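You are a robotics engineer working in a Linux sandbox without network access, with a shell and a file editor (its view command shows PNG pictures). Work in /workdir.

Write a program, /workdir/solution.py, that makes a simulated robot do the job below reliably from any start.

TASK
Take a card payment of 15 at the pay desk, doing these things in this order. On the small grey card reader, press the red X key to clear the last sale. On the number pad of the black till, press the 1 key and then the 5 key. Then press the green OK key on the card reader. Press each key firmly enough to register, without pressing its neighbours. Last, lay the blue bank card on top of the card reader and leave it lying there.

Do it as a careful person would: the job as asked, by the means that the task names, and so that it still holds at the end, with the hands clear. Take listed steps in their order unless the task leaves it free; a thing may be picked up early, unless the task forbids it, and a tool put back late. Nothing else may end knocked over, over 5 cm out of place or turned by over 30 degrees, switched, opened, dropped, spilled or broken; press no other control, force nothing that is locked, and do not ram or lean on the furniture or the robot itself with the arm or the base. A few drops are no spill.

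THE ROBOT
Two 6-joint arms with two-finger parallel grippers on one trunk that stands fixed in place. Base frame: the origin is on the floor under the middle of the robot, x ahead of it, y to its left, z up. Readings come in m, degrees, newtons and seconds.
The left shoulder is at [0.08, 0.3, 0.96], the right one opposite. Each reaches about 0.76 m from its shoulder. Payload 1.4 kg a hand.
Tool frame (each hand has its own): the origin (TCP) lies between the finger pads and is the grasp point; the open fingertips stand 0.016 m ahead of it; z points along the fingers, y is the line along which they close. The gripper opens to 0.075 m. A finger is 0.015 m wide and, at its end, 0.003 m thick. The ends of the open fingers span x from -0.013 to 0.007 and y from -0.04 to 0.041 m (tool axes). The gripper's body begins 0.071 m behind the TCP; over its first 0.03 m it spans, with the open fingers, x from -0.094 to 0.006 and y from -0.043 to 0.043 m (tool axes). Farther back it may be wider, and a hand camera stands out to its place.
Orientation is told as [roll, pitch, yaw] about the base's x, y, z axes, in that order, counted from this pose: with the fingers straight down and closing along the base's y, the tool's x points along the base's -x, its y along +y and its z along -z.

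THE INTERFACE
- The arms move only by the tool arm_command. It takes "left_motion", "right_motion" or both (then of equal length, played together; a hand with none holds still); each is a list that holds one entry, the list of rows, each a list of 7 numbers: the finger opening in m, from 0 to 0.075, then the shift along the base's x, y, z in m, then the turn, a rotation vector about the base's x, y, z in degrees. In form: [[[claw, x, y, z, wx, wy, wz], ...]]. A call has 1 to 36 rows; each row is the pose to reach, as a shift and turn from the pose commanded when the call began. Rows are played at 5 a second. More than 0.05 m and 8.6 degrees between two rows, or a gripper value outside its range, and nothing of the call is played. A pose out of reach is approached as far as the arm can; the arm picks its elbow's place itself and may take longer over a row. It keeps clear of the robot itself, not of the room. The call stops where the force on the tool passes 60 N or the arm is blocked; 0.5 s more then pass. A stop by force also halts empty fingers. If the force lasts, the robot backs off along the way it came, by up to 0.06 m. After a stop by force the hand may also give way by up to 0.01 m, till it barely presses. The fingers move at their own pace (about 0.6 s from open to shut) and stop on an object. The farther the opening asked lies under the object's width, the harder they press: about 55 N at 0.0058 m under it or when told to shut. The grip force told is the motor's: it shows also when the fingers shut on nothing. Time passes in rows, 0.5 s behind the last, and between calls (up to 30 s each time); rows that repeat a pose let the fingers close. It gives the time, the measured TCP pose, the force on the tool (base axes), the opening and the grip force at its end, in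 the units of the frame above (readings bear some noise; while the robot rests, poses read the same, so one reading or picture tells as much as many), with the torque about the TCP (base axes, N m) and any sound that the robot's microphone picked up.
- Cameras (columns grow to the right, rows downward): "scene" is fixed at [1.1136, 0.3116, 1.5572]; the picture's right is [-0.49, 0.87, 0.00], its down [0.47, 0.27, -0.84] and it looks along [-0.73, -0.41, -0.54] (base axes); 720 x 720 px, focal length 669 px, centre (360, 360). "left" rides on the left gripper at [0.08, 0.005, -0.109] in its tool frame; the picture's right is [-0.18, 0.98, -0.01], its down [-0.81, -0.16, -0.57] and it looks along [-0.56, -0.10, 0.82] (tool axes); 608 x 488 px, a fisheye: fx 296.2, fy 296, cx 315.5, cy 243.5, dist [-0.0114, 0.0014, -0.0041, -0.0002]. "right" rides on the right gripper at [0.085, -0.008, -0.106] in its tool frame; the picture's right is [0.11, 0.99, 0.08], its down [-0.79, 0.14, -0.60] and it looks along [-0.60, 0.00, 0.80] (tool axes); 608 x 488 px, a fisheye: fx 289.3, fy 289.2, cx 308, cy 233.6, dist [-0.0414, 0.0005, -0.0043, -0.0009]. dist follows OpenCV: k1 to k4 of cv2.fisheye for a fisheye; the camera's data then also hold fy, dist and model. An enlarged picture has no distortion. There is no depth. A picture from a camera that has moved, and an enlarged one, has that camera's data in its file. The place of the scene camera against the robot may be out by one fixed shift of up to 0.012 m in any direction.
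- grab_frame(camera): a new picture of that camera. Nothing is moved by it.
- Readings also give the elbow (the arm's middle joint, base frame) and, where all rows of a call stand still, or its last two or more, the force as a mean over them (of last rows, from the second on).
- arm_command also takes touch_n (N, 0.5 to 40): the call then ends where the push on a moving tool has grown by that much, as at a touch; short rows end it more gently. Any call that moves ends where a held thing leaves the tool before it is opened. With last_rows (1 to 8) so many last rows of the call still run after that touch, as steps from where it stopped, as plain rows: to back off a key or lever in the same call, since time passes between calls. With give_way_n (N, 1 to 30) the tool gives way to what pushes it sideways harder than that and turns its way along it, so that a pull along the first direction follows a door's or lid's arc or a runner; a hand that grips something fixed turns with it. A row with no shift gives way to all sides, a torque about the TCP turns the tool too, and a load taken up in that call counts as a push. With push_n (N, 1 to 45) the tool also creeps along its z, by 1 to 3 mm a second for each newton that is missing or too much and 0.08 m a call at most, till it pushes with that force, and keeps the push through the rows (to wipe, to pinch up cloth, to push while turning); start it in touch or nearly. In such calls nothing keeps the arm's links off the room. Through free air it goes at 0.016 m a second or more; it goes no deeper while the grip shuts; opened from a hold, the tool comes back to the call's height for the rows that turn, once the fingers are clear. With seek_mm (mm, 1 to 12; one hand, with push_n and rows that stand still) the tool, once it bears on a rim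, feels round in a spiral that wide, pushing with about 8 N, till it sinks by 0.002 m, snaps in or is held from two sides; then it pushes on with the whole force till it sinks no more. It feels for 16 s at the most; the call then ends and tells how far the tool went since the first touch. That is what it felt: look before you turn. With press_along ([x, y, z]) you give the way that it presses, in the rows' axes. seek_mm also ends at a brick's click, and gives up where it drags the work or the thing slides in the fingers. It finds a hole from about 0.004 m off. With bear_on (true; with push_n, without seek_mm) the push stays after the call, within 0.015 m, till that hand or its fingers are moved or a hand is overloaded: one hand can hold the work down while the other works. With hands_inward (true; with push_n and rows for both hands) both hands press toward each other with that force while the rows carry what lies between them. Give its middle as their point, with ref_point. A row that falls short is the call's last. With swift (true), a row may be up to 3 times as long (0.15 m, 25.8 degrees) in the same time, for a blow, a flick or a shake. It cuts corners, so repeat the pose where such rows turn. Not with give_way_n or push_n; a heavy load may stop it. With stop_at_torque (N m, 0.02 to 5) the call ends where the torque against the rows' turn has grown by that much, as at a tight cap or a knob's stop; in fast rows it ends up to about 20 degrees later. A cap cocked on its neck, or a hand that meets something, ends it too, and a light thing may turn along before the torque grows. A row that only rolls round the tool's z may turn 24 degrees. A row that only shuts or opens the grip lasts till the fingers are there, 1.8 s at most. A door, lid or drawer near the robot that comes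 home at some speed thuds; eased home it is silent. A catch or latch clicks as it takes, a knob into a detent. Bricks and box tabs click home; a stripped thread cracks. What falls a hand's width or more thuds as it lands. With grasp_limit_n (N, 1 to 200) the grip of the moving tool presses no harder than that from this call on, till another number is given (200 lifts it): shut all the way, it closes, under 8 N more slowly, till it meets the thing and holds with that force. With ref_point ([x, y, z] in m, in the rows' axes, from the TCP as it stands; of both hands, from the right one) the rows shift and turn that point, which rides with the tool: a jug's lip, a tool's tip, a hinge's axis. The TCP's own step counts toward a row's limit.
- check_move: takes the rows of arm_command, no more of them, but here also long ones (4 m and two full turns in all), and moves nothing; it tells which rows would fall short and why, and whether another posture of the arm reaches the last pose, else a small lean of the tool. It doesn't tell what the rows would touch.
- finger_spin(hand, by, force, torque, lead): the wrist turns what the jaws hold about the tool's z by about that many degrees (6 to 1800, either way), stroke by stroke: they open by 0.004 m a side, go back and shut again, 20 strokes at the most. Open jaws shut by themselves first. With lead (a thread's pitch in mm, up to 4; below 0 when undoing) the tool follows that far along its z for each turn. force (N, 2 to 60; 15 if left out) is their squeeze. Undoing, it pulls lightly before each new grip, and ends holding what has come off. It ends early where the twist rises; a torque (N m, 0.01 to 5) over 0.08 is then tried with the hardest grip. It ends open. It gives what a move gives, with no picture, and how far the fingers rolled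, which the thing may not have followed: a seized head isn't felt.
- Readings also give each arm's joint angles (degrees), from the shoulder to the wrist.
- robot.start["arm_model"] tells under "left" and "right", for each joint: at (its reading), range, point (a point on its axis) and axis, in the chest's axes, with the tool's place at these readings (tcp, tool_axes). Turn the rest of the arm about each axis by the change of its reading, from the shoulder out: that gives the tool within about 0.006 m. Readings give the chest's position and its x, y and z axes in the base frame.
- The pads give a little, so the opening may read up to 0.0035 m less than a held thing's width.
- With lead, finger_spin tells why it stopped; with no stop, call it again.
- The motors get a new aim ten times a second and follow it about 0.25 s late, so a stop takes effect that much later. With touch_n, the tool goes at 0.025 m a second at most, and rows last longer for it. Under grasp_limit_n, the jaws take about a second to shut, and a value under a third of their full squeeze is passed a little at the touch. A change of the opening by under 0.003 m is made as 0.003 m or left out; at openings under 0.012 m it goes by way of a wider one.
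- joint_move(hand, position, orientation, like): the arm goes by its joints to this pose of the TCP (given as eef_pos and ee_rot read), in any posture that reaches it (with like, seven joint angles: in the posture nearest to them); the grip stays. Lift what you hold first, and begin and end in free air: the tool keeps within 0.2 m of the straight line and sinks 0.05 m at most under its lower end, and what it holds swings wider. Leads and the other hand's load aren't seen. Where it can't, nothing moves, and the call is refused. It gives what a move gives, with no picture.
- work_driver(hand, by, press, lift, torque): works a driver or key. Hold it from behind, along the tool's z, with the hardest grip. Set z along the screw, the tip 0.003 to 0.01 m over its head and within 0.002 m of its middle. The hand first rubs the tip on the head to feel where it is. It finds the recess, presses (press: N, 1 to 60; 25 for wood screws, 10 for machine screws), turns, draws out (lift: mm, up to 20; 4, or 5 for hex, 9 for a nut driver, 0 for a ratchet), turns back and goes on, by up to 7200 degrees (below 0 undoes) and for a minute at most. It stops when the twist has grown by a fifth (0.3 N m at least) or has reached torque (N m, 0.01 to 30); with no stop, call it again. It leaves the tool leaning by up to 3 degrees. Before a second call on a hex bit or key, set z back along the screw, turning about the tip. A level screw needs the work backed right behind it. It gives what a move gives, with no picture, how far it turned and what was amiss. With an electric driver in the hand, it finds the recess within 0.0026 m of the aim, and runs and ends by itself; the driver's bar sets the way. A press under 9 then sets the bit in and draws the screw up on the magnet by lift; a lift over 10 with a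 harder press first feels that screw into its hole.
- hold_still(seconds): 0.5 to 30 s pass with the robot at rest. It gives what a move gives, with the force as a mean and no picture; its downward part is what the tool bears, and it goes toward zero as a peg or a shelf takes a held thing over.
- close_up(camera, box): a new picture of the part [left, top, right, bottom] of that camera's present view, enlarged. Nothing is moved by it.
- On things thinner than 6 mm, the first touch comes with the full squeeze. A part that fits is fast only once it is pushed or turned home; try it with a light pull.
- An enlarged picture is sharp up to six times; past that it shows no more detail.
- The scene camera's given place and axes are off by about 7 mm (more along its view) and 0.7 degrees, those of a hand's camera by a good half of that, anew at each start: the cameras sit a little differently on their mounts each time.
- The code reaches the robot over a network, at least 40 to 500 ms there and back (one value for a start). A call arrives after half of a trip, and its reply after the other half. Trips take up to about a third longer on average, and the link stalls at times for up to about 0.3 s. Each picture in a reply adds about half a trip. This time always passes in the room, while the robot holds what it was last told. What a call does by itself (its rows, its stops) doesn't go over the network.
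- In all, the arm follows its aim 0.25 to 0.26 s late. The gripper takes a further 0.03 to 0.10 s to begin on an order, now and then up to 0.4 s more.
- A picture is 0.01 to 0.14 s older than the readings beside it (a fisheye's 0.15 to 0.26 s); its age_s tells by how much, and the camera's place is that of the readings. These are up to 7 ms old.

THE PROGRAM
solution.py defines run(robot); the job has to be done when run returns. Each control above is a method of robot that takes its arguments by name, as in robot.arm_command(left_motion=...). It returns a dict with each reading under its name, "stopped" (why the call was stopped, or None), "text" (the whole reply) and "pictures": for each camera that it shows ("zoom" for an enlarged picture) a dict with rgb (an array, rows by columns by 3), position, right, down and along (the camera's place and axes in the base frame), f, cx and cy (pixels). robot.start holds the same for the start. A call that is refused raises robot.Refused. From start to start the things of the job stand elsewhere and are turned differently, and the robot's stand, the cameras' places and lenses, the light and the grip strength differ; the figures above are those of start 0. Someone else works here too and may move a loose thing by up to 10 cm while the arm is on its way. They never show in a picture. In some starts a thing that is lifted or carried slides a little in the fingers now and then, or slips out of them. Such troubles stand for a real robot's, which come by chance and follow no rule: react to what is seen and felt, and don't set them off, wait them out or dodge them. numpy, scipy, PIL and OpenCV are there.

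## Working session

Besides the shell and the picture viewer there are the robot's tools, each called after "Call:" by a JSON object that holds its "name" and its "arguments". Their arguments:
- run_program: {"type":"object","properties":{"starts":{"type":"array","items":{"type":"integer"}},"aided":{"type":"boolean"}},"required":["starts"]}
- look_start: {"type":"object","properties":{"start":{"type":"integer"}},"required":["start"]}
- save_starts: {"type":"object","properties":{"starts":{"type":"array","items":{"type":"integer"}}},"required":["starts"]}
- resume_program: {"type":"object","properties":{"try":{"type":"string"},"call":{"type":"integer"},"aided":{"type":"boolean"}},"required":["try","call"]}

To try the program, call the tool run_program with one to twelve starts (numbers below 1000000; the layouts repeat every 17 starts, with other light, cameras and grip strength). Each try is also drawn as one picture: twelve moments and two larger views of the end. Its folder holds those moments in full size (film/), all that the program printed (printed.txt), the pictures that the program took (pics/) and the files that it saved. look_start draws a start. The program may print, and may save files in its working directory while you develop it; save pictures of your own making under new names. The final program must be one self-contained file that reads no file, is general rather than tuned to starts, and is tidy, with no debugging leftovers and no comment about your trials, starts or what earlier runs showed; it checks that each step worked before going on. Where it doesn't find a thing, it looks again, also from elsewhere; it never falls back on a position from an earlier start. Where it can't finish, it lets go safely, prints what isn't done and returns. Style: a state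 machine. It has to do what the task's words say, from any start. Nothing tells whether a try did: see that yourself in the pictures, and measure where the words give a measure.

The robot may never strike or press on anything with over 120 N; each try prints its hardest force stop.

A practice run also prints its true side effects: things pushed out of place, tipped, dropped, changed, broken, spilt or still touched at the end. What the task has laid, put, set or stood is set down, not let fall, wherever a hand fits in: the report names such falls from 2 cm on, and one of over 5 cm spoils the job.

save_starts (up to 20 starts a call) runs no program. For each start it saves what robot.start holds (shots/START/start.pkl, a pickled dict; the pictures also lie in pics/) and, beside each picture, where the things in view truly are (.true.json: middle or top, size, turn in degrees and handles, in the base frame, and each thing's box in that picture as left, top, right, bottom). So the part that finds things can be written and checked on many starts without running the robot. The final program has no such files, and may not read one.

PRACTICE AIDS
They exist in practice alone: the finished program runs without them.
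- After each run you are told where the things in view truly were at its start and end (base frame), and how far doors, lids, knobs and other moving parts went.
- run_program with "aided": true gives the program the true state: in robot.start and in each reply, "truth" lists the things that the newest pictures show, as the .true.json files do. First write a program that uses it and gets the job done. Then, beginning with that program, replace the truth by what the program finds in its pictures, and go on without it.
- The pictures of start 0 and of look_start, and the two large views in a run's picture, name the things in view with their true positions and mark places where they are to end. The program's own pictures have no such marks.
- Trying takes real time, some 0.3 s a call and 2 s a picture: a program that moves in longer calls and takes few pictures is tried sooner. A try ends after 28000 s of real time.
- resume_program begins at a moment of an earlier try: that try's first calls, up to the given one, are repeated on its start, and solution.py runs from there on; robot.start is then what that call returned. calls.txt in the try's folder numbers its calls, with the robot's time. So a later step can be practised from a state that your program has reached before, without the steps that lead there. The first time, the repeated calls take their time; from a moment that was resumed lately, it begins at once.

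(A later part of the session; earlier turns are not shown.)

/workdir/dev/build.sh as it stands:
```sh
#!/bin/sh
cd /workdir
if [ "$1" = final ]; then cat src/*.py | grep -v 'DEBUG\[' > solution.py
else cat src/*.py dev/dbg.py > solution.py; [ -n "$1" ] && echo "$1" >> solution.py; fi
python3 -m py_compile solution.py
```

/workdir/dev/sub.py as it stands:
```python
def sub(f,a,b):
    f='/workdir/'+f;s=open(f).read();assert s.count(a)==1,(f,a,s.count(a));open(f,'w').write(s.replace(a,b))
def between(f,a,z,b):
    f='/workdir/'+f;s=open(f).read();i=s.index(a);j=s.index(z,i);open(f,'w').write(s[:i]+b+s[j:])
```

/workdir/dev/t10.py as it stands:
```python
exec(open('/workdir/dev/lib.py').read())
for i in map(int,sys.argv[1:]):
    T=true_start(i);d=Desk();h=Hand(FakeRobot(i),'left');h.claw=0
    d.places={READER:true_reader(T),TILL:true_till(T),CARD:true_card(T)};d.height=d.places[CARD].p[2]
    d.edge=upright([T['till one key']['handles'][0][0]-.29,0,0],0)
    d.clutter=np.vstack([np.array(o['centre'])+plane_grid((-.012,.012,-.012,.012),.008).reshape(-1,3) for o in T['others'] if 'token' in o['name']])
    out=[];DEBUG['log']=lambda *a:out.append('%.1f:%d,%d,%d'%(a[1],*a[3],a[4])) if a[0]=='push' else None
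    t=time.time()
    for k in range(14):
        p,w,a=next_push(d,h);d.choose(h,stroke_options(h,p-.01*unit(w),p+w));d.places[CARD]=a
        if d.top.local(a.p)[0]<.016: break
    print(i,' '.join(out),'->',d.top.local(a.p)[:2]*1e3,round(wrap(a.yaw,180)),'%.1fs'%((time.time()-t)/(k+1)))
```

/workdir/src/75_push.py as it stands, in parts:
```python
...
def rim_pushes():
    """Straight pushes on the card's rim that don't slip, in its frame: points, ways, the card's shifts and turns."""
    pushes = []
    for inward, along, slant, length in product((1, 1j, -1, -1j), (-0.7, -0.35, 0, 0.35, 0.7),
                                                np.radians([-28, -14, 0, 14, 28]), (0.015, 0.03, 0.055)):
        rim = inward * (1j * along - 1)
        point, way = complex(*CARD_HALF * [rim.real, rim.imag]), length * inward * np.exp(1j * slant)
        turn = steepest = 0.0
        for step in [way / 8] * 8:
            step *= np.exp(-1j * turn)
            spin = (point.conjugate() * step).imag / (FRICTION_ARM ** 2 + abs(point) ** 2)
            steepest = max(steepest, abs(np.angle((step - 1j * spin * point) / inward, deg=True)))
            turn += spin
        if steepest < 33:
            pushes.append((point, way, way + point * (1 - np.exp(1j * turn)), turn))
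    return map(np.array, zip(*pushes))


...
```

```bash
cd /workdir && python3 - <<'E'
exec(open('/workdir/dev/sub.py').read())
sub('src/75_push.py','[-28, -14, 0, 14, 28]','[-24, -12, 0, 12, 24]')
sub('src/75_push.py','steepest < 33','steepest < 21')
E
python3 dev/t10.py 0 1 2 3 4 5 7 8 9 10 11 12 13 14 15 | cut -c1-200; dev/build.sh "MOST_FAILURES=3"
```

```text
0 9.8:205,144,5 8.8:151,151,5 7.8:96,146,5 6.8:44,130,5 -> [ 14.  132.4] -1 0.6s
1 10.0:210,287,70 9.1:174,247,59 7.9:132,215,47 6.9:84,193,36 5.2:43,169,13 -> [ 14.  165.2] 0 0.5s
2 5.2:122,159,-23 4.1:95,172,-17 2.9:43,168,-6 -> [ 14.  166.8] 0 0.4s
3 4.8:62,238,22 3.7:34,231,16 -> [ 14.  228.4] 12 0.4s
4 8.3:190,246,80 7.6:162,200,69 6.2:123,235,52 5.0:78,209,40 3.5:34,191,18 -> [ 14.  183.9] 4 0.5s
5 5.0:146,210,17 3.9:94,193,17 2.8:41,198,6 -> [ 14.  187.4] 0 0.4s
7 5.2:91,247,3 4.1:38,232,3 -> [ 14.  229.3] 14 0.5s
8 5.9:84,302,-22 4.9:39,333,-22 -> [ 14.  353.3] -16 0.5s
9 5.8:139,232,-16 4.8:87,226,-5 3.7:36,211,7 -> [ 14.  199.2] 12 0.4s
10 18.0:23,172,-65 9.2:27,119,-76 8.1:34,171,-88 6.6:47,216,70 5.3:67,259,47 3.8:32,228,24 -> [ 14.  223.5] 12 0.5s
11 8.4:41,422,-55 7.1:30,437,-36 -> [ 14.  449.1] -17 0.5s
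12 5.3:97,206,41 4.2:52,178,29 3.1:31,162,18 -> [ 14.  157.2] 0 0.4s
13 7.1:87,70,8 5.8:85,93,-9 4.6:59,48,-26 3.5:34,63,-20 -> [14.  64.5] -12 0.4s
14 7.2:188,282,-10 6.1:136,271,1 5.1:81,269,1 3.9:32,248,13 -> [ 14.  248.7] 13 0.5s
15 5.1:65,258,-14 4.1:52,204,-14 3.0:33,154,-3 -> [ 14. 148.] 1 0.5s
```

Call:
{"name": "run_program", "arguments": {"starts": [11,6,14,15,16], "aided": true}}

```text
start 11: the program ran to its end; ended at 303 s after 139 calls; force stops 0; side effects: none; picture: runs/023_start11/film.png
truly, at the start (base frame, m): card reader cancel key middle [0.594, 0.215, 0.934], slid to -0.0 (shut 0.0, open 0.002); till one key middle [0.678, -0.095, 1.07], slid to -0.0 (shut 0.0, open 0.002); till five key middle [0.704, -0.117, 1.078], slid to -0.0 (shut 0.0, open 0.002); card reader enter key middle [0.616, 0.239, 0.934], slid to -0.0 (shut 0.0, open 0.002); bank card middle [0.43, 0.422, 0.91], turned 125.0 degrees; card reader middle [0.549, 0.275, 0.936], turned 49.0 degrees; salad token middle [0.375, 0.516, 0.912], turned 173.0 degrees; salad token middle [0.358, 0.628, 0.912], turned 16.0 degrees; salad token middle [0.433, 0.629, 0.912], turned -141.0 degrees; salad token middle [0.353, 0.712, 0.912], turned -121.0 degrees; salad token middle [0.43, 0.705, 0.912], turned -161.0 degrees; grow kit middle [0.544, -0.311, 0.634], turned -57.0 degrees; grow kit middle [0.569, -0.124, 0.634], turned -91.0 degrees; card reader five key middle [0.58, 0.248, 0.94], slid to -0.0 (shut 0.0, open 0.002); till cash key middle [0.671, -0.241, 1.063], slid to -0.0 (shut 0.0, open 0.002); till cash drawer middle [0.706, -0.118, 0.946], slid to 0.0 (shut 0.0, open 0.3)
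truly, at the end (base frame, m): card reader cancel key middle [0.603, 0.216, 0.934], slid to -0.0 (shut 0.0, open 0.002); till one key middle [0.678, -0.095, 1.07], slid to -0.0 (shut 0.0, open 0.002); till five key middle [0.704, -0.117, 1.078], slid to -0.0 (shut 0.0, open 0.002); card reader enter key middle [0.623, 0.242, 0.934], slid to -0.0 (shut 0.0, open 0.002); bank card middle [0.573, 0.275, 0.946], turned -137.0 degrees; card reader middle [0.556, 0.275, 0.936], turned 51.0 degrees; salad token middle [0.375, 0.516, 0.912], turned 173.0 degrees; salad token middle [0.358, 0.628, 0.912], turned 16.0 degrees; salad token middle [0.433, 0.629, 0.912], turned -141.0 degrees; salad token middle [0.353, 0.712, 0.912], turned -121.0 degrees; salad token middle [0.43, 0.705, 0.912], turned -161.0 degrees; card reader five key middle [0.588, 0.249, 0.94], slid to -0.0 (shut 0.0, open 0.002)
truly, parts that move: card reader cancel key slides from 0 (shut) to 2 (open) mm: -0 at the start, -0 to 2 on the way, -0 at the end; till one key slides from 0 (shut) to 2 (open) mm: -0 at the start, -0 to 2 on the way, -0 at the end; till five key slides from 0 (shut) to 2 (open) mm: -0 at the start, -0 to 2 on the way, -0 at the end; card reader enter key slides from 0 (shut) to 2 (open) mm: -0 at the start, -0 to 2 on the way, -0 at the end; card reader five key slides from 0 (shut) to 2 (open) mm: -0 at the start, -0 to -0 on the way, -0 at the end; till cash key slides from 0 (shut) to 2 (open) mm: -0 at the start, -0 to -0 on the way, -0 at the end; till cash drawer slides from 0 (shut) to 300 (open) mm: 0 at the start, 0 to 0 on the way, 0 at the end; till void key slides from 0 (shut) to 2 (open) mm: -0 at the start, -0 to -0 on the way, -0 at the end
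The payment is taken and the card lies on the card reader.

start 6: the program ran to its end; ended at 217 s after 119 calls; force stops 0; side effects: none; picture: runs/023_start6/film.png
truly, at the start (base frame, m): card reader cancel key middle [0.494, 0.194, 0.92], slid to -0.0 (shut 0.0, open 0.002); till one key middle [0.658, -0.212, 1.056], slid to -0.0 (shut 0.0, open 0.002); till five key middle [0.683, -0.234, 1.064], slid to -0.0 (shut 0.0, open 0.002); card reader enter key middle [0.461, 0.199, 0.92], slid to -0.0 (shut 0.0, open 0.002); bank card middle [0.332, 0.304, 0.896], turned -164.0 degrees; card reader middle [0.466, 0.124, 0.922], turned 171.0 degrees; salad token middle [0.322, 0.401, 0.898], turned 120.0 degrees; salad token middle [0.327, 0.544, 0.898], turned 162.0 degrees; salad token middle [0.414, 0.511, 0.898], turned -67.0 degrees; salad token middle [0.31, 0.659, 0.898], turned -76.0 degrees; salad token middle [0.445, 0.412, 0.898], turned 164.0 degrees; grow kit middle [0.49, -0.382, 0.619], turned -76.0 degrees; grow kit middle [0.45, -0.082, 0.619], turned -82.0 degrees; index card middle [0.489, 0.702, 0.897], turned -89.0 degrees; grow kit middle [0.581, -0.253, 0.619], turned -37.0 degrees; till cash key middle [0.65, -0.358, 1.049], slid to -0.0 (shut 0.0, open 0.002)
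truly, at the end (base frame, m): card reader cancel key middle [0.494, 0.194, 0.92], slid to -0.0 (shut 0.0, open 0.002); till one key middle [0.658, -0.212, 1.056], slid to -0.0 (shut 0.0, open 0.002); till five key middle [0.683, -0.234, 1.064], slid to -0.0 (shut 0.0, open 0.002); card reader enter key middle [0.461, 0.199, 0.92], slid to -0.0 (shut 0.0, open 0.002); bank card middle [0.453, 0.144, 0.931], turned 171.0 degrees; card reader middle [0.466, 0.124, 0.922], turned 171.0 degrees; salad token middle [0.322, 0.401, 0.898], turned 120.0 degrees; salad token middle [0.327, 0.544, 0.898], turned 162.0 degrees; salad token middle [0.414, 0.511, 0.898], turned -67.0 degrees; salad token middle [0.445, 0.412, 0.898], turned 164.0 degrees; salad token middle [0.31, 0.659, 0.898], turned -76.0 degrees; card reader five key middle [0.472, 0.164, 0.926], slid to -0.0 (shut 0.0, open 0.002); index card middle [0.489, 0.702, 0.897], turned -89.0 degrees; till cash key middle [0.65, -0.358, 1.049], slid to -0.0 (shut 0.0, open 0.002); ink pad middle [0.657, 0.519, 0.903], turned -134.0 degrees
truly, parts that move: card reader cancel key slides from 0 (shut) to 2 (open) mm: -0 at the start, -0 to 2 on the way, -0 at the end; till one key slides from 0 (shut) to 2 (open) mm: -0 at the start, -0 to 2 on the way, -0 at the end; till five key slides from 0 (shut) to 2 (open) mm: -0 at the start, -0 to 2 on the way, -0 at the end; card reader enter key slides from 0 (shut) to 2 (open) mm: -0 at the start, -0 to 2 on the way, -0 at the end; till cash key slides from 0 (shut) to 2 (open) mm: -0 at the start, -0 to -0 on the way, -0 at the end; card reader five key slides from 0 (shut) to 2 (open) mm: -0 at the start, -0 to -0 on the way, -0 at the end; till cash drawer slides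 from 0 (shut) to 300 (open) mm: 0 at the start, 0 to 0 on the way, 0 at the end; till void key slides from 0 (shut) to 2 (open) mm: -0 at the start, -0 to -0 on the way, -0 at the end
The payment is taken and the card lies on the card reader.

start 14: the program ran to its end; ended at 194 s after 112 calls; force stops 0; side effects: none; picture: runs/023_start14/film.png
truly, at the start (base frame, m): card reader cancel key middle [0.571, 0.039, 0.929], slid to -0.0 (shut 0.0, open 0.002); till one key middle [0.658, -0.279, 1.065], slid to -0.0 (shut 0.0, open 0.002); till five key middle [0.678, -0.305, 1.072], slid to -0.0 (shut 0.0, open 0.002); card reader enter key middle [0.602, 0.026, 0.929], slid to -0.0 (shut 0.0, open 0.002); bank card middle [0.555, 0.282, 0.905], turned -10.0 degrees; card reader middle [0.613, 0.101, 0.931], turned -22.0 degrees; salad token middle [0.496, 0.334, 0.907], turned -84.0 degrees; salad token middle [0.459, 0.448, 0.907], turned -84.0 degrees; salad token middle [0.55, 0.411, 0.907], turned -131.0 degrees; salad token middle [0.526, 0.514, 0.907], turned -107.0 degrees; till cash key middle [0.622, -0.421, 1.058], slid to -0.0 (shut 0.0, open 0.002); card reader five key middle [0.598, 0.063, 0.935], slid to -0.0 (shut 0.0, open 0.002); salad token middle [0.592, 0.59, 0.907], turned -147.0 degrees; index card middle [0.654, 0.537, 0.905], turned -124.0 degrees
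truly, at the end (base frame, m): card reader cancel key middle [0.572, 0.038, 0.929], slid to -0.0 (shut 0.0, open 0.002); till one key middle [0.658, -0.279, 1.065], slid to -0.0 (shut 0.0, open 0.002); till five key middle [0.678, -0.305, 1.072], slid to -0.0 (shut 0.0, open 0.002); card reader enter key middle [0.603, 0.026, 0.929], slid to -0.0 (shut 0.0, open 0.002); bank card middle [0.599, 0.075, 0.939], turned -34.0 degrees; card reader middle [0.614, 0.101, 0.931], turned -21.0 degrees; salad token middle [0.459, 0.448, 0.907], turned -84.0 degrees; salad token middle [0.496, 0.334, 0.907], turned -84.0 degrees; salad token middle [0.526, 0.514, 0.907], turned -107.0 degrees; salad token middle [0.55, 0.411, 0.907], turned -131.0 degrees; till cash key middle [0.622, -0.421, 1.058], slid to -0.0 (shut 0.0, open 0.002); salad token middle [0.592, 0.59, 0.907], turned -147.0 degrees; till void key middle [0.69, -0.427, 1.08], slid to -0.0 (shut 0.0, open 0.002)
truly, parts that move: card reader cancel key slides from 0 (shut) to 2 (open) mm: -0 at the start, -0 to 2 on the way, -0 at the end; till one key slides from 0 (shut) to 2 (open) mm: -0 at the start, -0 to 2 on the way, -0 at the end; till five key slides from 0 (shut) to 2 (open) mm: -0 at the start, -0 to 2 on the way, -0 at the end; card reader enter key slides from 0 (shut) to 2 (open) mm: -0 at the start, -0 to 2 on the way, -0 at the end; till cash key slides from 0 (shut) to 2 (open) mm: -0 at the start, -0 to -0 on the way, -0 at the end; card reader five key slides from 0 (shut) to 2 (open) mm: -0 at the start, -0 to -0 on the way, -0 at the end; till void key slides from 0 (shut) to 2 (open) mm: -0 at the start, -0 to -0 on the way, -0 at the end; till cash drawer slides from 0 (shut) to 300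 (open) mm: 0 at the start, 0 to 0 on the way, 0 at the end
The payment is taken and the card lies on the card reader.

start 15: the program ran to its end; ended at 213 s after 107 calls; force stops 0; side effects: none; picture: runs/023_start15/film.png
truly, at the start (base frame, m): card reader cancel key middle [0.681, 0.144, 0.916], slid to -0.0 (shut 0.0, open 0.002); till one key middle [0.635, -0.188, 1.053], slid to -0.0 (shut 0.0, open 0.002); till five key middle [0.657, -0.214, 1.06], slid to -0.0 (shut 0.0, open 0.002); card reader enter key middle [0.653, 0.128, 0.916], slid to -0.0 (shut 0.0, open 0.002); bank card middle [0.411, 0.258, 0.892], turned 166.0 degrees; card reader middle [0.703, 0.072, 0.918], turned -150.0 degrees; salad token middle [0.446, 0.422, 0.894], turned -17.0 degrees; salad token middle [0.465, 0.495, 0.894], turned 132.0 degrees; salad token middle [0.42, 0.601, 0.894], turned 7.0 degrees; till cash key middle [0.603, -0.331, 1.045], slid to -0.0 (shut 0.0, open 0.002); salad token middle [0.475, 0.638, 0.894], turned 74.0 degrees; salad token middle [0.55, 0.615, 0.894], turned -141.0 degrees; card reader five key middle [0.683, 0.108, 0.922], slid to -0.0 (shut 0.0, open 0.002)
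truly, at the end (base frame, m): card reader cancel key middle [0.689, 0.141, 0.916], slid to -0.0 (shut 0.0, open 0.002); till one key middle [0.635, -0.188, 1.053], slid to -0.0 (shut 0.0, open 0.002); till five key middle [0.657, -0.214, 1.06], slid to -0.0 (shut 0.0, open 0.002); card reader enter key middle [0.66, 0.125, 0.916], slid to -0.0 (shut 0.0, open 0.002); bank card middle [0.696, 0.093, 0.927], turned -175.0 degrees; card reader middle [0.709, 0.068, 0.918], turned -152.0 degrees; salad token middle [0.446, 0.422, 0.894], turned -17.0 degrees; salad token middle [0.465, 0.495, 0.894], turned 132.0 degrees; salad token middle [0.42, 0.601, 0.894], turned 7.0 degrees; till cash key middle [0.603, -0.331, 1.045], slid to -0.0 (shut 0.0, open 0.002); salad token middle [0.475, 0.638, 0.894], turned 74.0 degrees; salad token middle [0.55, 0.615, 0.894], turned -141.0 degrees; till void key middle [0.672, -0.335, 1.067], slid to -0.0 (shut 0.0, open 0.002); index card middle [0.623, 0.6, 0.893], turned -68.0 degrees
truly, parts that move: card reader cancel key slides from 0 (shut) to 2 (open) mm: -0 at the start, -0 to 2 on the way, -0 at the end; till one key slides from 0 (shut) to 2 (open) mm: -0 at the start, -0 to 2 on the way, -0 at the end; till five key slides from 0 (shut) to 2 (open) mm: -0 at the start, -0 to 2 on the way, -0 at the end; card reader enter key slides from 0 (shut) to 2 (open) mm: -0 at the start, -0 to 2 on the way, -0 at the end; till cash key slides from 0 (shut) to 2 (open) mm: -0 at the start, -0 to -0 on the way, -0 at the end; card reader five key slides from 0 (shut) to 2 (open) mm: -0 at the start, -0 to -0 on the way, -0 at the end; till void key slides from 0 (shut) to 2 (open) mm: -0 at the start, -0 to -0 on the way, -0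 at the end; till cash drawer slides from 0 (shut) to 300 (open) mm: 0 at the start, 0 to 0 on the way, 0 at the end
The payment is taken and the card lies on the card reader.

start 16: the program ran to its end; ended at 236 s after 107 calls; force stops 0; side effects: none; picture: runs/023_start16/film.png
truly, at the start (base frame, m): card reader cancel key middle [0.502, 0.336, 0.93], slid to -0.0 (shut 0.0, open 0.002); till one key middle [0.647, -0.002, 1.067], slid to -0.0 (shut 0.0, open 0.002); till five key middle [0.671, -0.025, 1.074], slid to -0.0 (shut 0.0, open 0.002); card reader enter key middle [0.481, 0.31, 0.93], slid to -0.0 (shut 0.0, open 0.002); bank card middle [0.347, 0.547, 0.906], turned -117.0 degrees; card reader middle [0.549, 0.277, 0.932], turned -129.0 degrees; salad token middle [0.405, 0.655, 0.908], turned -154.0 degrees; salad token middle [0.457, 0.609, 0.908], turned 40.0 degrees; grow kit middle [0.482, -0.212, 0.626], turned -93.0 degrees; card reader five key middle [0.517, 0.303, 0.936], slid to -0.0 (shut 0.0, open 0.002); salad token middle [0.437, 0.727, 0.908], turned -54.0 degrees; salad token middle [0.334, 0.794, 0.908], turned -127.0 degrees; till cash key middle [0.633, -0.148, 1.059], slid to -0.0 (shut 0.0, open 0.002); grow kit middle [0.549, -0.029, 0.626], turned -47.0 degrees; salad token middle [0.439, 0.809, 0.908], turned 172.0 degrees; grow kit middle [0.622, -0.156, 0.626], turned -120.0 degrees
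truly, at the end (base frame, m): card reader cancel key middle [0.502, 0.336, 0.93], slid to -0.0 (shut 0.0, open 0.002); till one key middle [0.647, -0.002, 1.067], slid to -0.0 (shut 0.0, open 0.002); till five key middle [0.671, -0.025, 1.074], slid to -0.0 (shut 0.0, open 0.002); card reader enter key middle [0.481, 0.31, 0.93], slid to -0.0 (shut 0.0, open 0.002); bank card middle [0.529, 0.296, 0.94], turned -162.0 degrees; card reader middle [0.549, 0.277, 0.932], turned -129.0 degrees; card reader five key middle [0.517, 0.303, 0.936], slid to -0.0 (shut 0.0, open 0.002); salad token middle [0.457, 0.609, 0.908], turned 40.0 degrees; salad token middle [0.405, 0.655, 0.908], turned -154.0 degrees; salad token middle [0.437, 0.727, 0.908], turned -54.0 degrees; salad token middle [0.334, 0.794, 0.908], turned -127.0 degrees
truly, parts that move: card reader cancel key slides from 0 (shut) to 2 (open) mm: -0 at the start, -0 to 2 on the way, -0 at the end; till one key slides from 0 (shut) to 2 (open) mm: -0 at the start, -0 to 2 on the way, -0 at the end; till five key slides from 0 (shut) to 2 (open) mm: -0 at the start, -0 to 2 on the way, -0 at the end; card reader enter key slides from 0 (shut) to 2 (open) mm: -0 at the start, -0 to 2 on the way, -0 at the end; card reader five key slides from 0 (shut) to 2 (open) mm: -0 at the start, -0 to -0 on the way, -0 at the end; till cash key slides from 0 (shut) to 2 (open) mm: -0 at the start, -0 to -0 on the way, -0 at the end; till void key slides from 0 (shut) to 2 (open) mm: -0 at the start, -0 to -0 on the way, -0 at the end; till cash drawer slides from 0 (shut) to 300 (open) mm: 0 at the start, 0 to 0 on the way, 0 at the end
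The payment is taken and the card lies on the card reader.
```

```bash
cd /workdir && wc -l src/*.py && cat dev/sum.sh && dev/sum.sh 023 | cut -c1-220 | head -150
```

```text
  207 src/10_base.py
   57 src/20_fingers.py
  200 src/30_keypads.py
  187 src/40_card.py
   85 src/50_arm.py
  183 src/60_hand.py
  222 src/70_plans.py
   90 src/75_push.py
  407 src/80_job.py
 1638 total
#!/bin/sh
cd /workdir/runs
for d in $(ls -d $1_start* | sort -V); do echo "== $d pushes $(grep -c 'stroke end' $d/log.txt) $(grep offsets $d/log.txt | cut -c1-6) $(grep offsets $d/log.txt | sed 's/.*cpu/cpu/')"; grep -E "held|lagging" $d/log.txt | cut -c1-110; grep film $d/log.txt | tail -1 | sed 's/.*on reader/   on reader/'; grep "on deck" $d/log.txt; done
== 023_start6 pushes 4 216.7  cpu 15.67
 58.9    lagging [ 7.1  2.4 50.7] [-12.2  -0.1   1.7]
 70.2    lagging [ 9.6 -0.1 62.8] [-3.4 -1.3 10.5]
178.9   held 0.0 56.4 38.3 in hand [-0.7  0.2 28.8] dip 23 lag [0.6 0.3 2.3]
198.5   held 0.0 56.7 38.3 in hand [-0.2  1.4 31.1] dip 13 lag [ 0.7 -0.5  2.5]
   on reader [ 16.  -17.7  35.5] 0 tilt 6 reader [466. 124.]
211.2 on deck 0.34 0.36 [ 18. -16.   0.] 0.0
== 023_start11 pushes 7 302.7  cpu 15.79
 34.0    lagging [21.4 -4.2 41. ] [ 3.1 -1.7  8.5]
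 59.1    lagging [ 3.5  5.6 67.2] [-4.9 -0.6  9.3]
 73.1    lagging [ 5.2  6.1 72.8] [-14.1  -3.3   5.7]
 99.7    lagging [22.1 -5.3 45.9] [-3.8 -0.2  6.1]
262.1   held 0.0 56.4 43.8 in hand [ 2.3 -0.2 32.3] dip 32 lag [ 4.3 -0.9  8.2]
276.9   held 0.0 56.7 43.8 in hand [ 1.2  0.9 38.1] dip 20 lag [ 1.2 -0.8  6.1]
   on reader [ 10.7 -13.2  36.5] -8 tilt 6 reader [556. 275.]
296.7 on deck 0.31 0.21 [ 16. -16.   0.] -5.0
== 023_start14 pushes 4 194.5  cpu 12.89
 23.5    lagging [ 12.8 -15.4  45.7] [-2.1 -3.6  9.2]
 44.9    lagging [ 5.   0.6 55.2] [-5.2  0.3  8.6]
 57.9    lagging [ 4.9  2.1 57.9] [-3.3  0.3  7.5]
 79.9    lagging [ 12.9 -18.4  52.6] [-1.6 -0.9 11.1]
164.6   held 0.0 56.8 45.8 in hand [ 2.  -0.1 30.1] dip 23 lag [0.9 0.2 3.2]
177.8   held 0.0 57.1 45.8 in hand [ 8.   0.9 29. ] dip 14 lag [ 0.1 -1.   5.8]
   on reader [ -4.7 -29.6  34.5] -13 tilt 5 reader [614. 101.]
189.0 on deck 0.32 0.36 [ -4. -28.   0.] -10.0
== 023_start15 pushes 3 212.9  cpu 13.63
 41.3    lagging [24.1 -0.  56.7] [0.  0.9 7.1]
 65.4    lagging [ 5.5  5.5 51.7] [-9.8 -0.4  5.1]
 77.5    lagging [ 5.8  4.6 56.9] [-7.5 -0.3  7.5]
102.4    lagging [20.5  3.9 53.4] [-2.2  2.5  7.4]
180.2   held 0.0 55.2 39.2 in hand [ 0.9  0.6 30.2] dip 23 lag [ 0.7 -0.1  2.2]
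193.4   held 0.0 55.3 39.2 in hand [ 3.8  1.2 33.9] dip 9 lag [ 0.6 -0.6  8.1]
   on reader [ -0.3 -28.2  35.5] -23 tilt 6 reader [709.  68.]
206.4 on deck 0.29 0.38 [ -2. -26.   0.] -25.0
== 023_start16 pushes 3 235.5  cpu 14.17
 73.9    lagging [ 3.7 11.3 67.8] [-8.8 -3.1  3.6]
 89.7    lagging [ 2.7  9.5 68.4] [-12.1  -3.5   3.3]
195.8   held 0.0 52.3 38.9 in hand [ 2.2 -1.6 29.8] dip 23 lag [0.  0.7 0.2]
211.3   held 0.0 52.4 38.9 in hand [ 3.8 -1.7 30.4] dip 12 lag [-0.3 -0.4  3.1]
   on reader [ -2.2 -27.5  34.5] -33 tilt 7 reader [549. 277.]
229.7 on deck 0.27 0.37 [ -2. -26.   0.] -30.0
```

```bash
cd /workdir && cat src/80_job.py
```

```text
# ---------------------------------------------------------------- the job

class State(Enum):
    PREPARE = "readying the hands"
    SURVEY = "finding the things on the desk"
    CLEAR_SALE = "pressing X on the card reader"
    ENTER_ONE = "pressing 1 on the till"
    ENTER_FIVE = "pressing 5 on the till"
    CONFIRM = "pressing OK on the card reader"
    FIND_CARD = "finding the bank card"
    SLIDE_CARD = "sliding the card to the counter's edge"
    TAKE_CARD = "picking up the card"
    LAY_CARD = "laying the card on the card reader"
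    CHECK_CARD = "checking that the card lies on the card reader"
    DONE = "done"


KEY_STEPS = {State.CLEAR_SALE: (READER, "X", State.ENTER_ONE), State.ENTER_ONE: (TILL, "1", State.ENTER_FIVE),
             State.ENTER_FIVE: (TILL, "5", State.CONFIRM), State.CONFIRM: (READER, "OK", State.FIND_CARD)}
AFTER_FAILURE = {State.SLIDE_CARD: State.FIND_CARD, State.TAKE_CARD: State.FIND_CARD,
                 State.LAY_CARD: State.CHECK_CARD, State.CHECK_CARD: State.FIND_CARD}
MOST_FAILURES = 6       # in any one state
MOST_STEPS = 90


class Payment:
    """The state machine. Each state's method does one step, checks it and returns the next state."""

    def __init__(self, robot):
        self.robot = robot
        self.left, self.right = Hand(robot, "left"), Hand(robot, "right")
        self.desk = Desk()
        self.state = State.PREPARE
        self.empty_grip = np.inf    # the left grip force with nothing between the fingers
        self.way_back = None        # poses that put the held card back where it was taken

    def run(self):
        steps = {State.PREPARE: self.prepare, State.SURVEY: self.survey, State.FIND_CARD: self.find_card,
                 State.SLIDE_CARD: self.slide_card, State.TAKE_CARD: self.take_card, State.LAY_CARD: self.lay_card,
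                 State.CHECK_CARD: self.check_card, **dict.fromkeys(KEY_STEPS, self.press_key)}
        failures = Counter()
        for _ in range(MOST_STEPS):
            if self.state is State.DONE or failures[self.state] >= MOST_FAILURES:
                break
            DEBUG['state'](self)
            try:
                self.state = steps[self.state]()
            except (Failure, self.robot.Refused) as problem:
                print(f"Trouble while {self.state.value}: {problem}")
                failures[self.state] += 1
                self.state = State.LAY_CARD if self.holds_card() else AFTER_FAILURE.get(self.state, self.state)
        self.finish()

    # ---- moving

    def travel(self, hand, goal):
        hand.follow(self.desk.route(hand, goal), 0.1 if len(hand.load) else 0.15)

    def visit(self, hand, options):
        """Go to the best of some poses. Tells whether one could be reached."""
        _, poses = self.desk.cheapest(hand, options, hand.claw)
        if poses:
            self.travel(self.use(hand), poses[0])
        return bool(poses)

    def park(self, hand):
        outward = np.sign(ARM_BASE[hand.side][1])
        rest = Pose(np.array([0.26, 0.42 * outward, self.desk.height + 0.17]), attitude(30 * outward, 70, 0))
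        if norm(hand.tip.p - rest.p) > 0.03:
            self.travel(hand, rest)

    def use(self, hand):
        """This hand, once the other one is out of its way."""
        self.park(self.right if hand is self.left else self.left)
        return hand

    def hand_for(self, thing):
        return self.right if thing is TILL else self.left

    # ---- looking

    def calibrate(self, hand):
        """Find how a hand's camera sits from its fingertips, seen against the counter's light front."""
        views, y = [], ARM_BASE[hand.side][1]
        hand.claw, hand.camera_shift = 0.06, np.zeros(3)
        for x, inward in ((0.17, 0), (0.17, 0.3), (0.17, -0.3), (0.2, -0.15), (0.2, 0.15)):
            tip = np.array([x, y * (1 - inward), 0.98])
            self.travel(hand, Pose(tip, attitude(heading(tip - ARM_BASE[hand.side]) / 2, 86, 0)))
            views.append(hand.look(hand.tip.p, 0.065))
            shift, clarity = camera_shift(views)
            DEBUG['log']('fingers', hand.side, shift * 1000, clarity)
            if clarity > 0.55:
                break
        if clarity < 0.25:
            raise Failure(f"the {hand.side} camera does not show its fingertips clearly")
        hand.claw, hand.camera_shift = 0.0, shift

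    def spot(self, thing, view):
        """Note roughly where a picture shows a thing. Tells whether it does."""
        expected = self.desk.places.get(thing)
        if thing is CARD:
            pose = find_card(view, self.desk.top, expected)
        else:
            pose = find_keypad(view, thing, self.desk.height, expected)
        DEBUG['seen'](self, 'spot', thing, pose)
        if pose is not None:
            self.desk.places[thing] = pose
        return pose is not None

    def measure(self, hand, thing):
        """Note exactly where a thing is, from a close look with this hand's camera. Tells whether it showed."""
        def look(margin):
            view = hand.look(places[thing](thing.outline), margin)
            return view if self.spot(thing, view) else None

        places = self.desk.places
        view = look(0.025) or (look(0.12) and look(0.025))
        pose = view and (places[thing] if thing is CARD else refine_keypad(view, thing, places[thing]))
        if pose is not None and pose.R[2, 2] > 0.985 and abs(pose.p[2] - self.desk.height) < 0.035:
            pose = hand.learn(pose)
            if pose.R[2, 2] > 0.998:
                pose = pose.turned(rot("z", pose.yaw) @ pose.R.T, pose(thing.outline.mean(0)))
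                self.desk.height = pose.p[2]
        elif thing is not CARD:
            pose = None
        DEBUG['seen'](self, 'measure', thing, pose)
        places[thing] = pose or places[thing]
        return pose is not None

    def scene_views(self):
        """The scene camera's picture, then enlarged parts of it."""
        whole = View(self.robot.grab_frame(camera="scene")["pictures"]["scene"])
        yield whole
        for y in (0.2, -0.25, 0.5):
            middle = np.array([0.55, y, self.desk.height])
            if whole.sees(middle):
                yield View(self.robot.close_up(camera="scene", box=whole.box_round(middle, 0.28))["pictures"]["zoom"])

    def search_views(self, thing):
        """Pictures from ever more places, for as long as a thing is not found."""
        hand, desk = self.hand_for(thing), self.desk
        yield from self.scene_views()
        if thing in desk.places and self.visit(hand, lookout_options(hand, desk.places[thing](thing.outline.mean(0)))):
            yield hand.look()
        if thing is TILL:
            points = [(0.64, y, desk.height + 0.21) for y in (-0.28, -0.1, -0.45)]
        else:
            for y in (0.25, 0.5, 0.0):
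                if self.visit(hand, overlook_options(desk.top, y)):
                    yield hand.look()
            points = [(x, y, desk.height + 0.07) for x in (0.6, 0.42) for y in (0.15, 0.35, 0.0)]
        for point in np.array(points):
            if self.visit(hand, lookout_options(hand, point)):
                yield hand.look()
                yield hand.look(point - 0.06 * UP, 0.15)
        if not len(hand.load):
            self.park(hand)
        yield from self.scene_views()

    def locate(self, thing):
        if not any(self.spot(thing, view) for view in self.search_views(thing)):
            raise Failure(f"the {thing.name} is nowhere to be seen")

    def track(self, hand, thing):
        """Look at a thing again, which has to show about where it was."""
        places = self.desk.places
        before = places[thing]
        if not self.measure(hand, thing):
            if norm(places[thing].p - before.p) < 0.03:
                self.desk.shunned.append(hand.tip)
            if places[thing] is before:
                self.locate(thing)
            raise Failure(f"the {thing.name} did not show clearly where it was expected")
        self.confirm_place(thing, before)

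    def confirm_place(self, thing, before):
        places = self.desk.places
        if thing is CARD and abs(wrap(places[thing].yaw - before.yaw)) > 90:
            places[thing] = places[thing] @ upright([0, 0, 0], 180)
        if norm(places[thing].p - before.p) > 0.04 or abs(wrap(places[thing].yaw - before.yaw)) > 12:
            raise Failure(f"the {thing.name} is not where it was seen before")

    def measure_edge(self, hand):
        """Take the counter's edge from a close look beside the card. Tells whether it showed."""
        top = self.desk.top
        guess = top @ upright([0, top.local(self.desk.places[CARD].p)[1], 0], 0)
        edge = find_edge(hand.look(guess([[0, -0.08, 0], [0, 0.08, 0]])), guess, 0.025, 0.1, 4)
        DEBUG['log']('edge', edge and guess.local(edge.p)[0] * 1000, edge and edge.yaw, DEBUG['edge'])
        self.desk.edge = edge or self.desk.edge
        return edge is not None

    # ---- the keys

    def prepare(self):
        for hand in (self.left, self.right):
            if hand.tip.p[2] < 0.97:
                hand.move(Pose(np.r_[hand.tip.p[:2], 1.0], hand.tip.R), 0.12)
        for hand in (self.right, self.left):
            self.calibrate(hand)
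            self.park(hand)
        return State.SURVEY

    def survey(self):
        for thing in (TILL, READER):
            self.locate(thing)
        return State.CLEAR_SALE

    def aim(self, hand, device, label, R):
        """Close in on a key until two looks agree on its place. Returns the pose that touches it and its normal."""
        last = None
        for height in (0.02, 0.008, 0.008, 0.008):
            self.track(hand, device)
            pad = self.desk.places[device] @ device.pad
            normal = pad.R[:, 2]
            contact = touching(pad(device.key(label)), R, normal)
            hand.settle(contact.shifted(height * normal))
            DEBUG['log']('aim', contact.p * 1000, pad.R.T @ (hand.tip.p - contact.p) * 1000)
            if last and all(norm(np.cross(pose.p - contact.p, normal)) < 0.2 * device.key_size
                            for pose in (last, hand.tip)):
                return contact, normal
            last = contact
        self.desk.shunned.append(contact)
        hand.move(contact.shifted(0.04 * normal))
        raise Failure("the fingertips do not come to rest over the key")

    def press_key(self):
        device, label, next_state = KEY_STEPS[self.state]
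        hand = self.use(self.hand_for(device))
        contact, above = self.desk.choose(hand, press_options(hand, device, self.desk.places[device], label))
        self.travel(hand, above)
        for force in (8, 14, 24):
            if hand.push(*self.aim(hand, device, label, contact.R), force):
                return next_state
        self.desk.shunned.append(contact)
        raise Failure("the key did not click")

    # ---- the card

    def holds_card(self):
        """Whether the card is still between the fingers, which then squeeze harder than when empty."""
        hand = self.left
        if hand.claw > 0 or hand.reading("grip_force") < 1.1 * self.empty_grip:
            hand.load = hand.load[:0]
        return len(hand.load) > 0

    def find_card(self):
        """Find the card, the counter's edge near it, and what lies in between."""
        hand, desk = self.left, self.desk
        hand.claw = 0.0
        self.locate(CARD)
        if box_distance(desk.places[READER].local(desk.places[CARD].p), READER_HALF) < -0.01:
            return State.CHECK_CARD
        self.travel(self.use(hand), *desk.choose(hand, overlook_options(desk.top, desk.places[CARD].p[1])))
        view = hand.look()
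        self.spot(CARD, view)
        self.empty_grip = hand.reading("grip_force")
        desk.edge = find_edge(view, upright([0.35, view.tip.p[1], desk.height], 0), 0.13, 0.25, 14)
        if desk.edge is None:
            desk.shunned.append(hand.tip)
            raise Failure("the counter's edge does not show")
        points = find_clutter(view, desk.edge)
        sight_lines = points + np.linspace(0, 0.2, 6)[:, None, None] * (view.camera.p - points)
        desk.clutter = points[(desk.device_distance(sight_lines).min(0) > 0.015)
                              & (box_distance(desk.places[CARD].local(points), CARD_HALF) > 0.005)]
        return State.SLIDE_CARD

    def can_take_card(self):
        """Whether the card's end stands out far enough over the edge, at a place where the hand can take it."""
        desk = self.desk
        card = desk.top.inverse() @ desk.places[CARD]
        card = upright(card.p, wrap(card.yaw, 180))
        desk.places[CARD] = desk.top @ card
        fingertips = card([[GRIP_DEPTH - CARD_HALF[0], y, 0] for y in (-FINGER_FACE, FINGER_FACE)])
        return (fingertips[:, 0].max() < -0.008 and abs(card.yaw) < 32
                and desk.cheapest(self.left, desk.grasps(self.left)(desk.places[CARD]), GRIP_OPENING)[0] < 25)

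    def slide_card(self):
        """Look where the card has got to; unless it can be taken there, give its rim one more push."""
        hand, desk = self.left, self.desk
        expected = desk.places[CARD]
        self.travel(hand, *desk.choose(hand, hover_options(hand, expected)))
        if not self.measure(hand, CARD):
            desk.shunned.append(hand.tip)
            raise Failure("the card did not show clearly where it was expected")
        DEBUG['log']('missed by', (desk.places[CARD].p - expected.p) * 1000, wrap(desk.places[CARD].yaw - expected.yaw, 180))
        if norm(desk.places[CARD].p - expected.p) > 0.04:
            raise Failure("the card is not where it was expected")
        inside = desk.top.local(desk.places[CARD].p)[0]
        if inside < 0.09 and not self.measure_edge(hand) and inside < 0.055:
            desk.shunned.append(hand.tip)
            raise Failure("the counter's edge does not show beside the card")
        if self.can_take_card():
            return State.TAKE_CARD
        point, way, after = next_push(desk, hand)
        point = point - 0.003 * UP - 0.001 * unit(way)
        first, last, above = desk.choose(hand, stroke_options(hand, point - 0.009 * unit(way), point + way))
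        self.travel(hand, above)
        hand.stroke(first, last)
        desk.places[CARD] = after
        return State.SLIDE_CARD

    def take_card(self):
        """Raise the card's overhanging end with the lower finger, then shut the fingers on its faces."""
        hand, desk = self.left, self.desk
        card = desk.places[CARD]
        grasp, ready = desk.choose(hand, desk.grasps(hand)(card), GRIP_OPENING)
        hand.claw = GRIP_OPENING
        self.travel(hand, ready)
        if self.measure(hand, CARD):        # from this low, glare may hide it
            self.confirm_place(CARD, card)
            grasp, card = desk.places[CARD] @ card.inverse() @ grasp, desk.places[CARD]
        upper, across = upper_side(grasp.R), desk.top.R[:, 0]
        self.way_back = lowering_poses(card.shifted(0.01 * across), 34, 90 * np.sign(grasp.R[2, 1]), 0.005)
        before = grasp.shifted(0.004 * UP - 0.026 * grasp.R[:, 2])
        hand.move(before)
        if norm(hand.tip.p - before.p) > 0.012:
            desk.shunned.append(grasp)
            raise Failure("the fingers do not get to the card's end")
        hand.settle(grasp, 0.03)
        DEBUG['film'](self)
        under = grasp.shifted(GRIP_OPENING / 2 * upper)
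        over_edge = under.shifted(0.01 * UP + 0.003 * across)
        raised = over_edge.shifted((-0.045 * grasp.R[2, 2] / upper[2] - GRIP_OPENING / 2) * upper)
        hand.follow(hand.line(grasp, under) + hand.line(under, over_edge) + hand.line(over_edge, raised), 0.02)
        DEBUG['film'](self)
        hand.follow([hand.joints] * 5, 0.02, claw=0.012)
        DEBUG['film'](self)
        hand.load = HELD_CARD
        hand.grip(0.0)
        DEBUG['held'](self)
        if not self.holds_card():
            raise Failure("the fingers hold nothing")
        hand.move(raised.shifted(0.03 * UP + 0.025 * across), 0.05)
        DEBUG['film'](self)
        if not self.holds_card():
            raise Failure("the card has slipped out of the fingers")
        return State.LAY_CARD

    def set_down(self, hold, low, out, clear):
        """Rest the held card's far end, let its near end down with the lower finger, and draw back."""
        hand = self.left
        down, back = hand.line(hold, low), hand.line(low, out) + hand.line(out, clear)
        hand.move(hold.shifted(0.02 * UP))
        hand.settle(hold, 0.03)
        DEBUG['held'](self)
        DEBUG['film'](self)
        if not self.holds_card():
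            raise Failure("the card has slipped out of the fingers")
        with suppress(Failure):
            hand.grip(0.012)
        hand.load = hand.load[:0]
        DEBUG['film'](self)
        hand.follow(down, 0.025, claw=GRIP_OPENING)
        DEBUG['film'](self)
        hand.follow(back, 0.03)
        DEBUG['film'](self)
        hand.lift(0.06)

    def lay_card(self):
        hand, desk = self.left, self.desk
        roll = 90 * np.sign(self.way_back[0].R[2, 1])

        def options():
            """Laying it with the same face up or, at a cost, with the other one."""
            return [(cost + extra, poses) for sign, extra in ((1, 0), (-1, 15))
                    for cost, poses in lay_options(desk.places[READER], sign * roll)]

        hold, *_ = desk.choose(hand, options(), GRIP_OPENING)
        self.travel(hand, *desk.choose(hand, carry_options(hand, hold, desk.places[READER])))
        self.track(hand, READER)
        alike = [(cost, poses) for cost, poses in options() if norm(to_rotvec(poses[0].R @ hold.R.T)) < 30]
        self.set_down(*desk.choose(hand, alike, GRIP_OPENING))
        return State.CHECK_CARD

    def check_card(self):
        hand, desk = self.left, self.desk
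        hand.claw = 0.0
        for _ in range(2):
            deck = desk.places[READER] @ DECK
            self.travel(hand, *desk.choose(hand, lookout_options(hand, deck.p, deck.R[:, 2])))
            view = hand.look(deck.p, 0.11)
            self.spot(READER, view)
            if find_card_on_reader(view, desk.places[READER]):
                return State.DONE
            desk.shunned.append(hand.tip)
        raise Failure("the card does not show on the card reader")

    def finish(self):
        """Leave the hands empty and clear, and tell how far the job got."""
        try:
            if self.holds_card():
                self.travel(self.left, self.way_back[0].shifted(0.03 * (UP + self.desk.top.R[:, 0])))
                self.set_down(*self.way_back)
            for hand in (self.left, self.right):
                self.park(hand)
        except (Failure, self.robot.Refused) as problem:
            print(f"The hands stay where they are: {problem}")
        DEBUG['end'](self)
        if self.state is State.DONE:
            print("The payment is taken and the card lies on the card reader.")
        else:
            states = list(State)
            print("Not done: " + "; ".join(state.value for state in states[states.index(self.state):-1]))


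def run(robot):
    Payment(robot).run()
```

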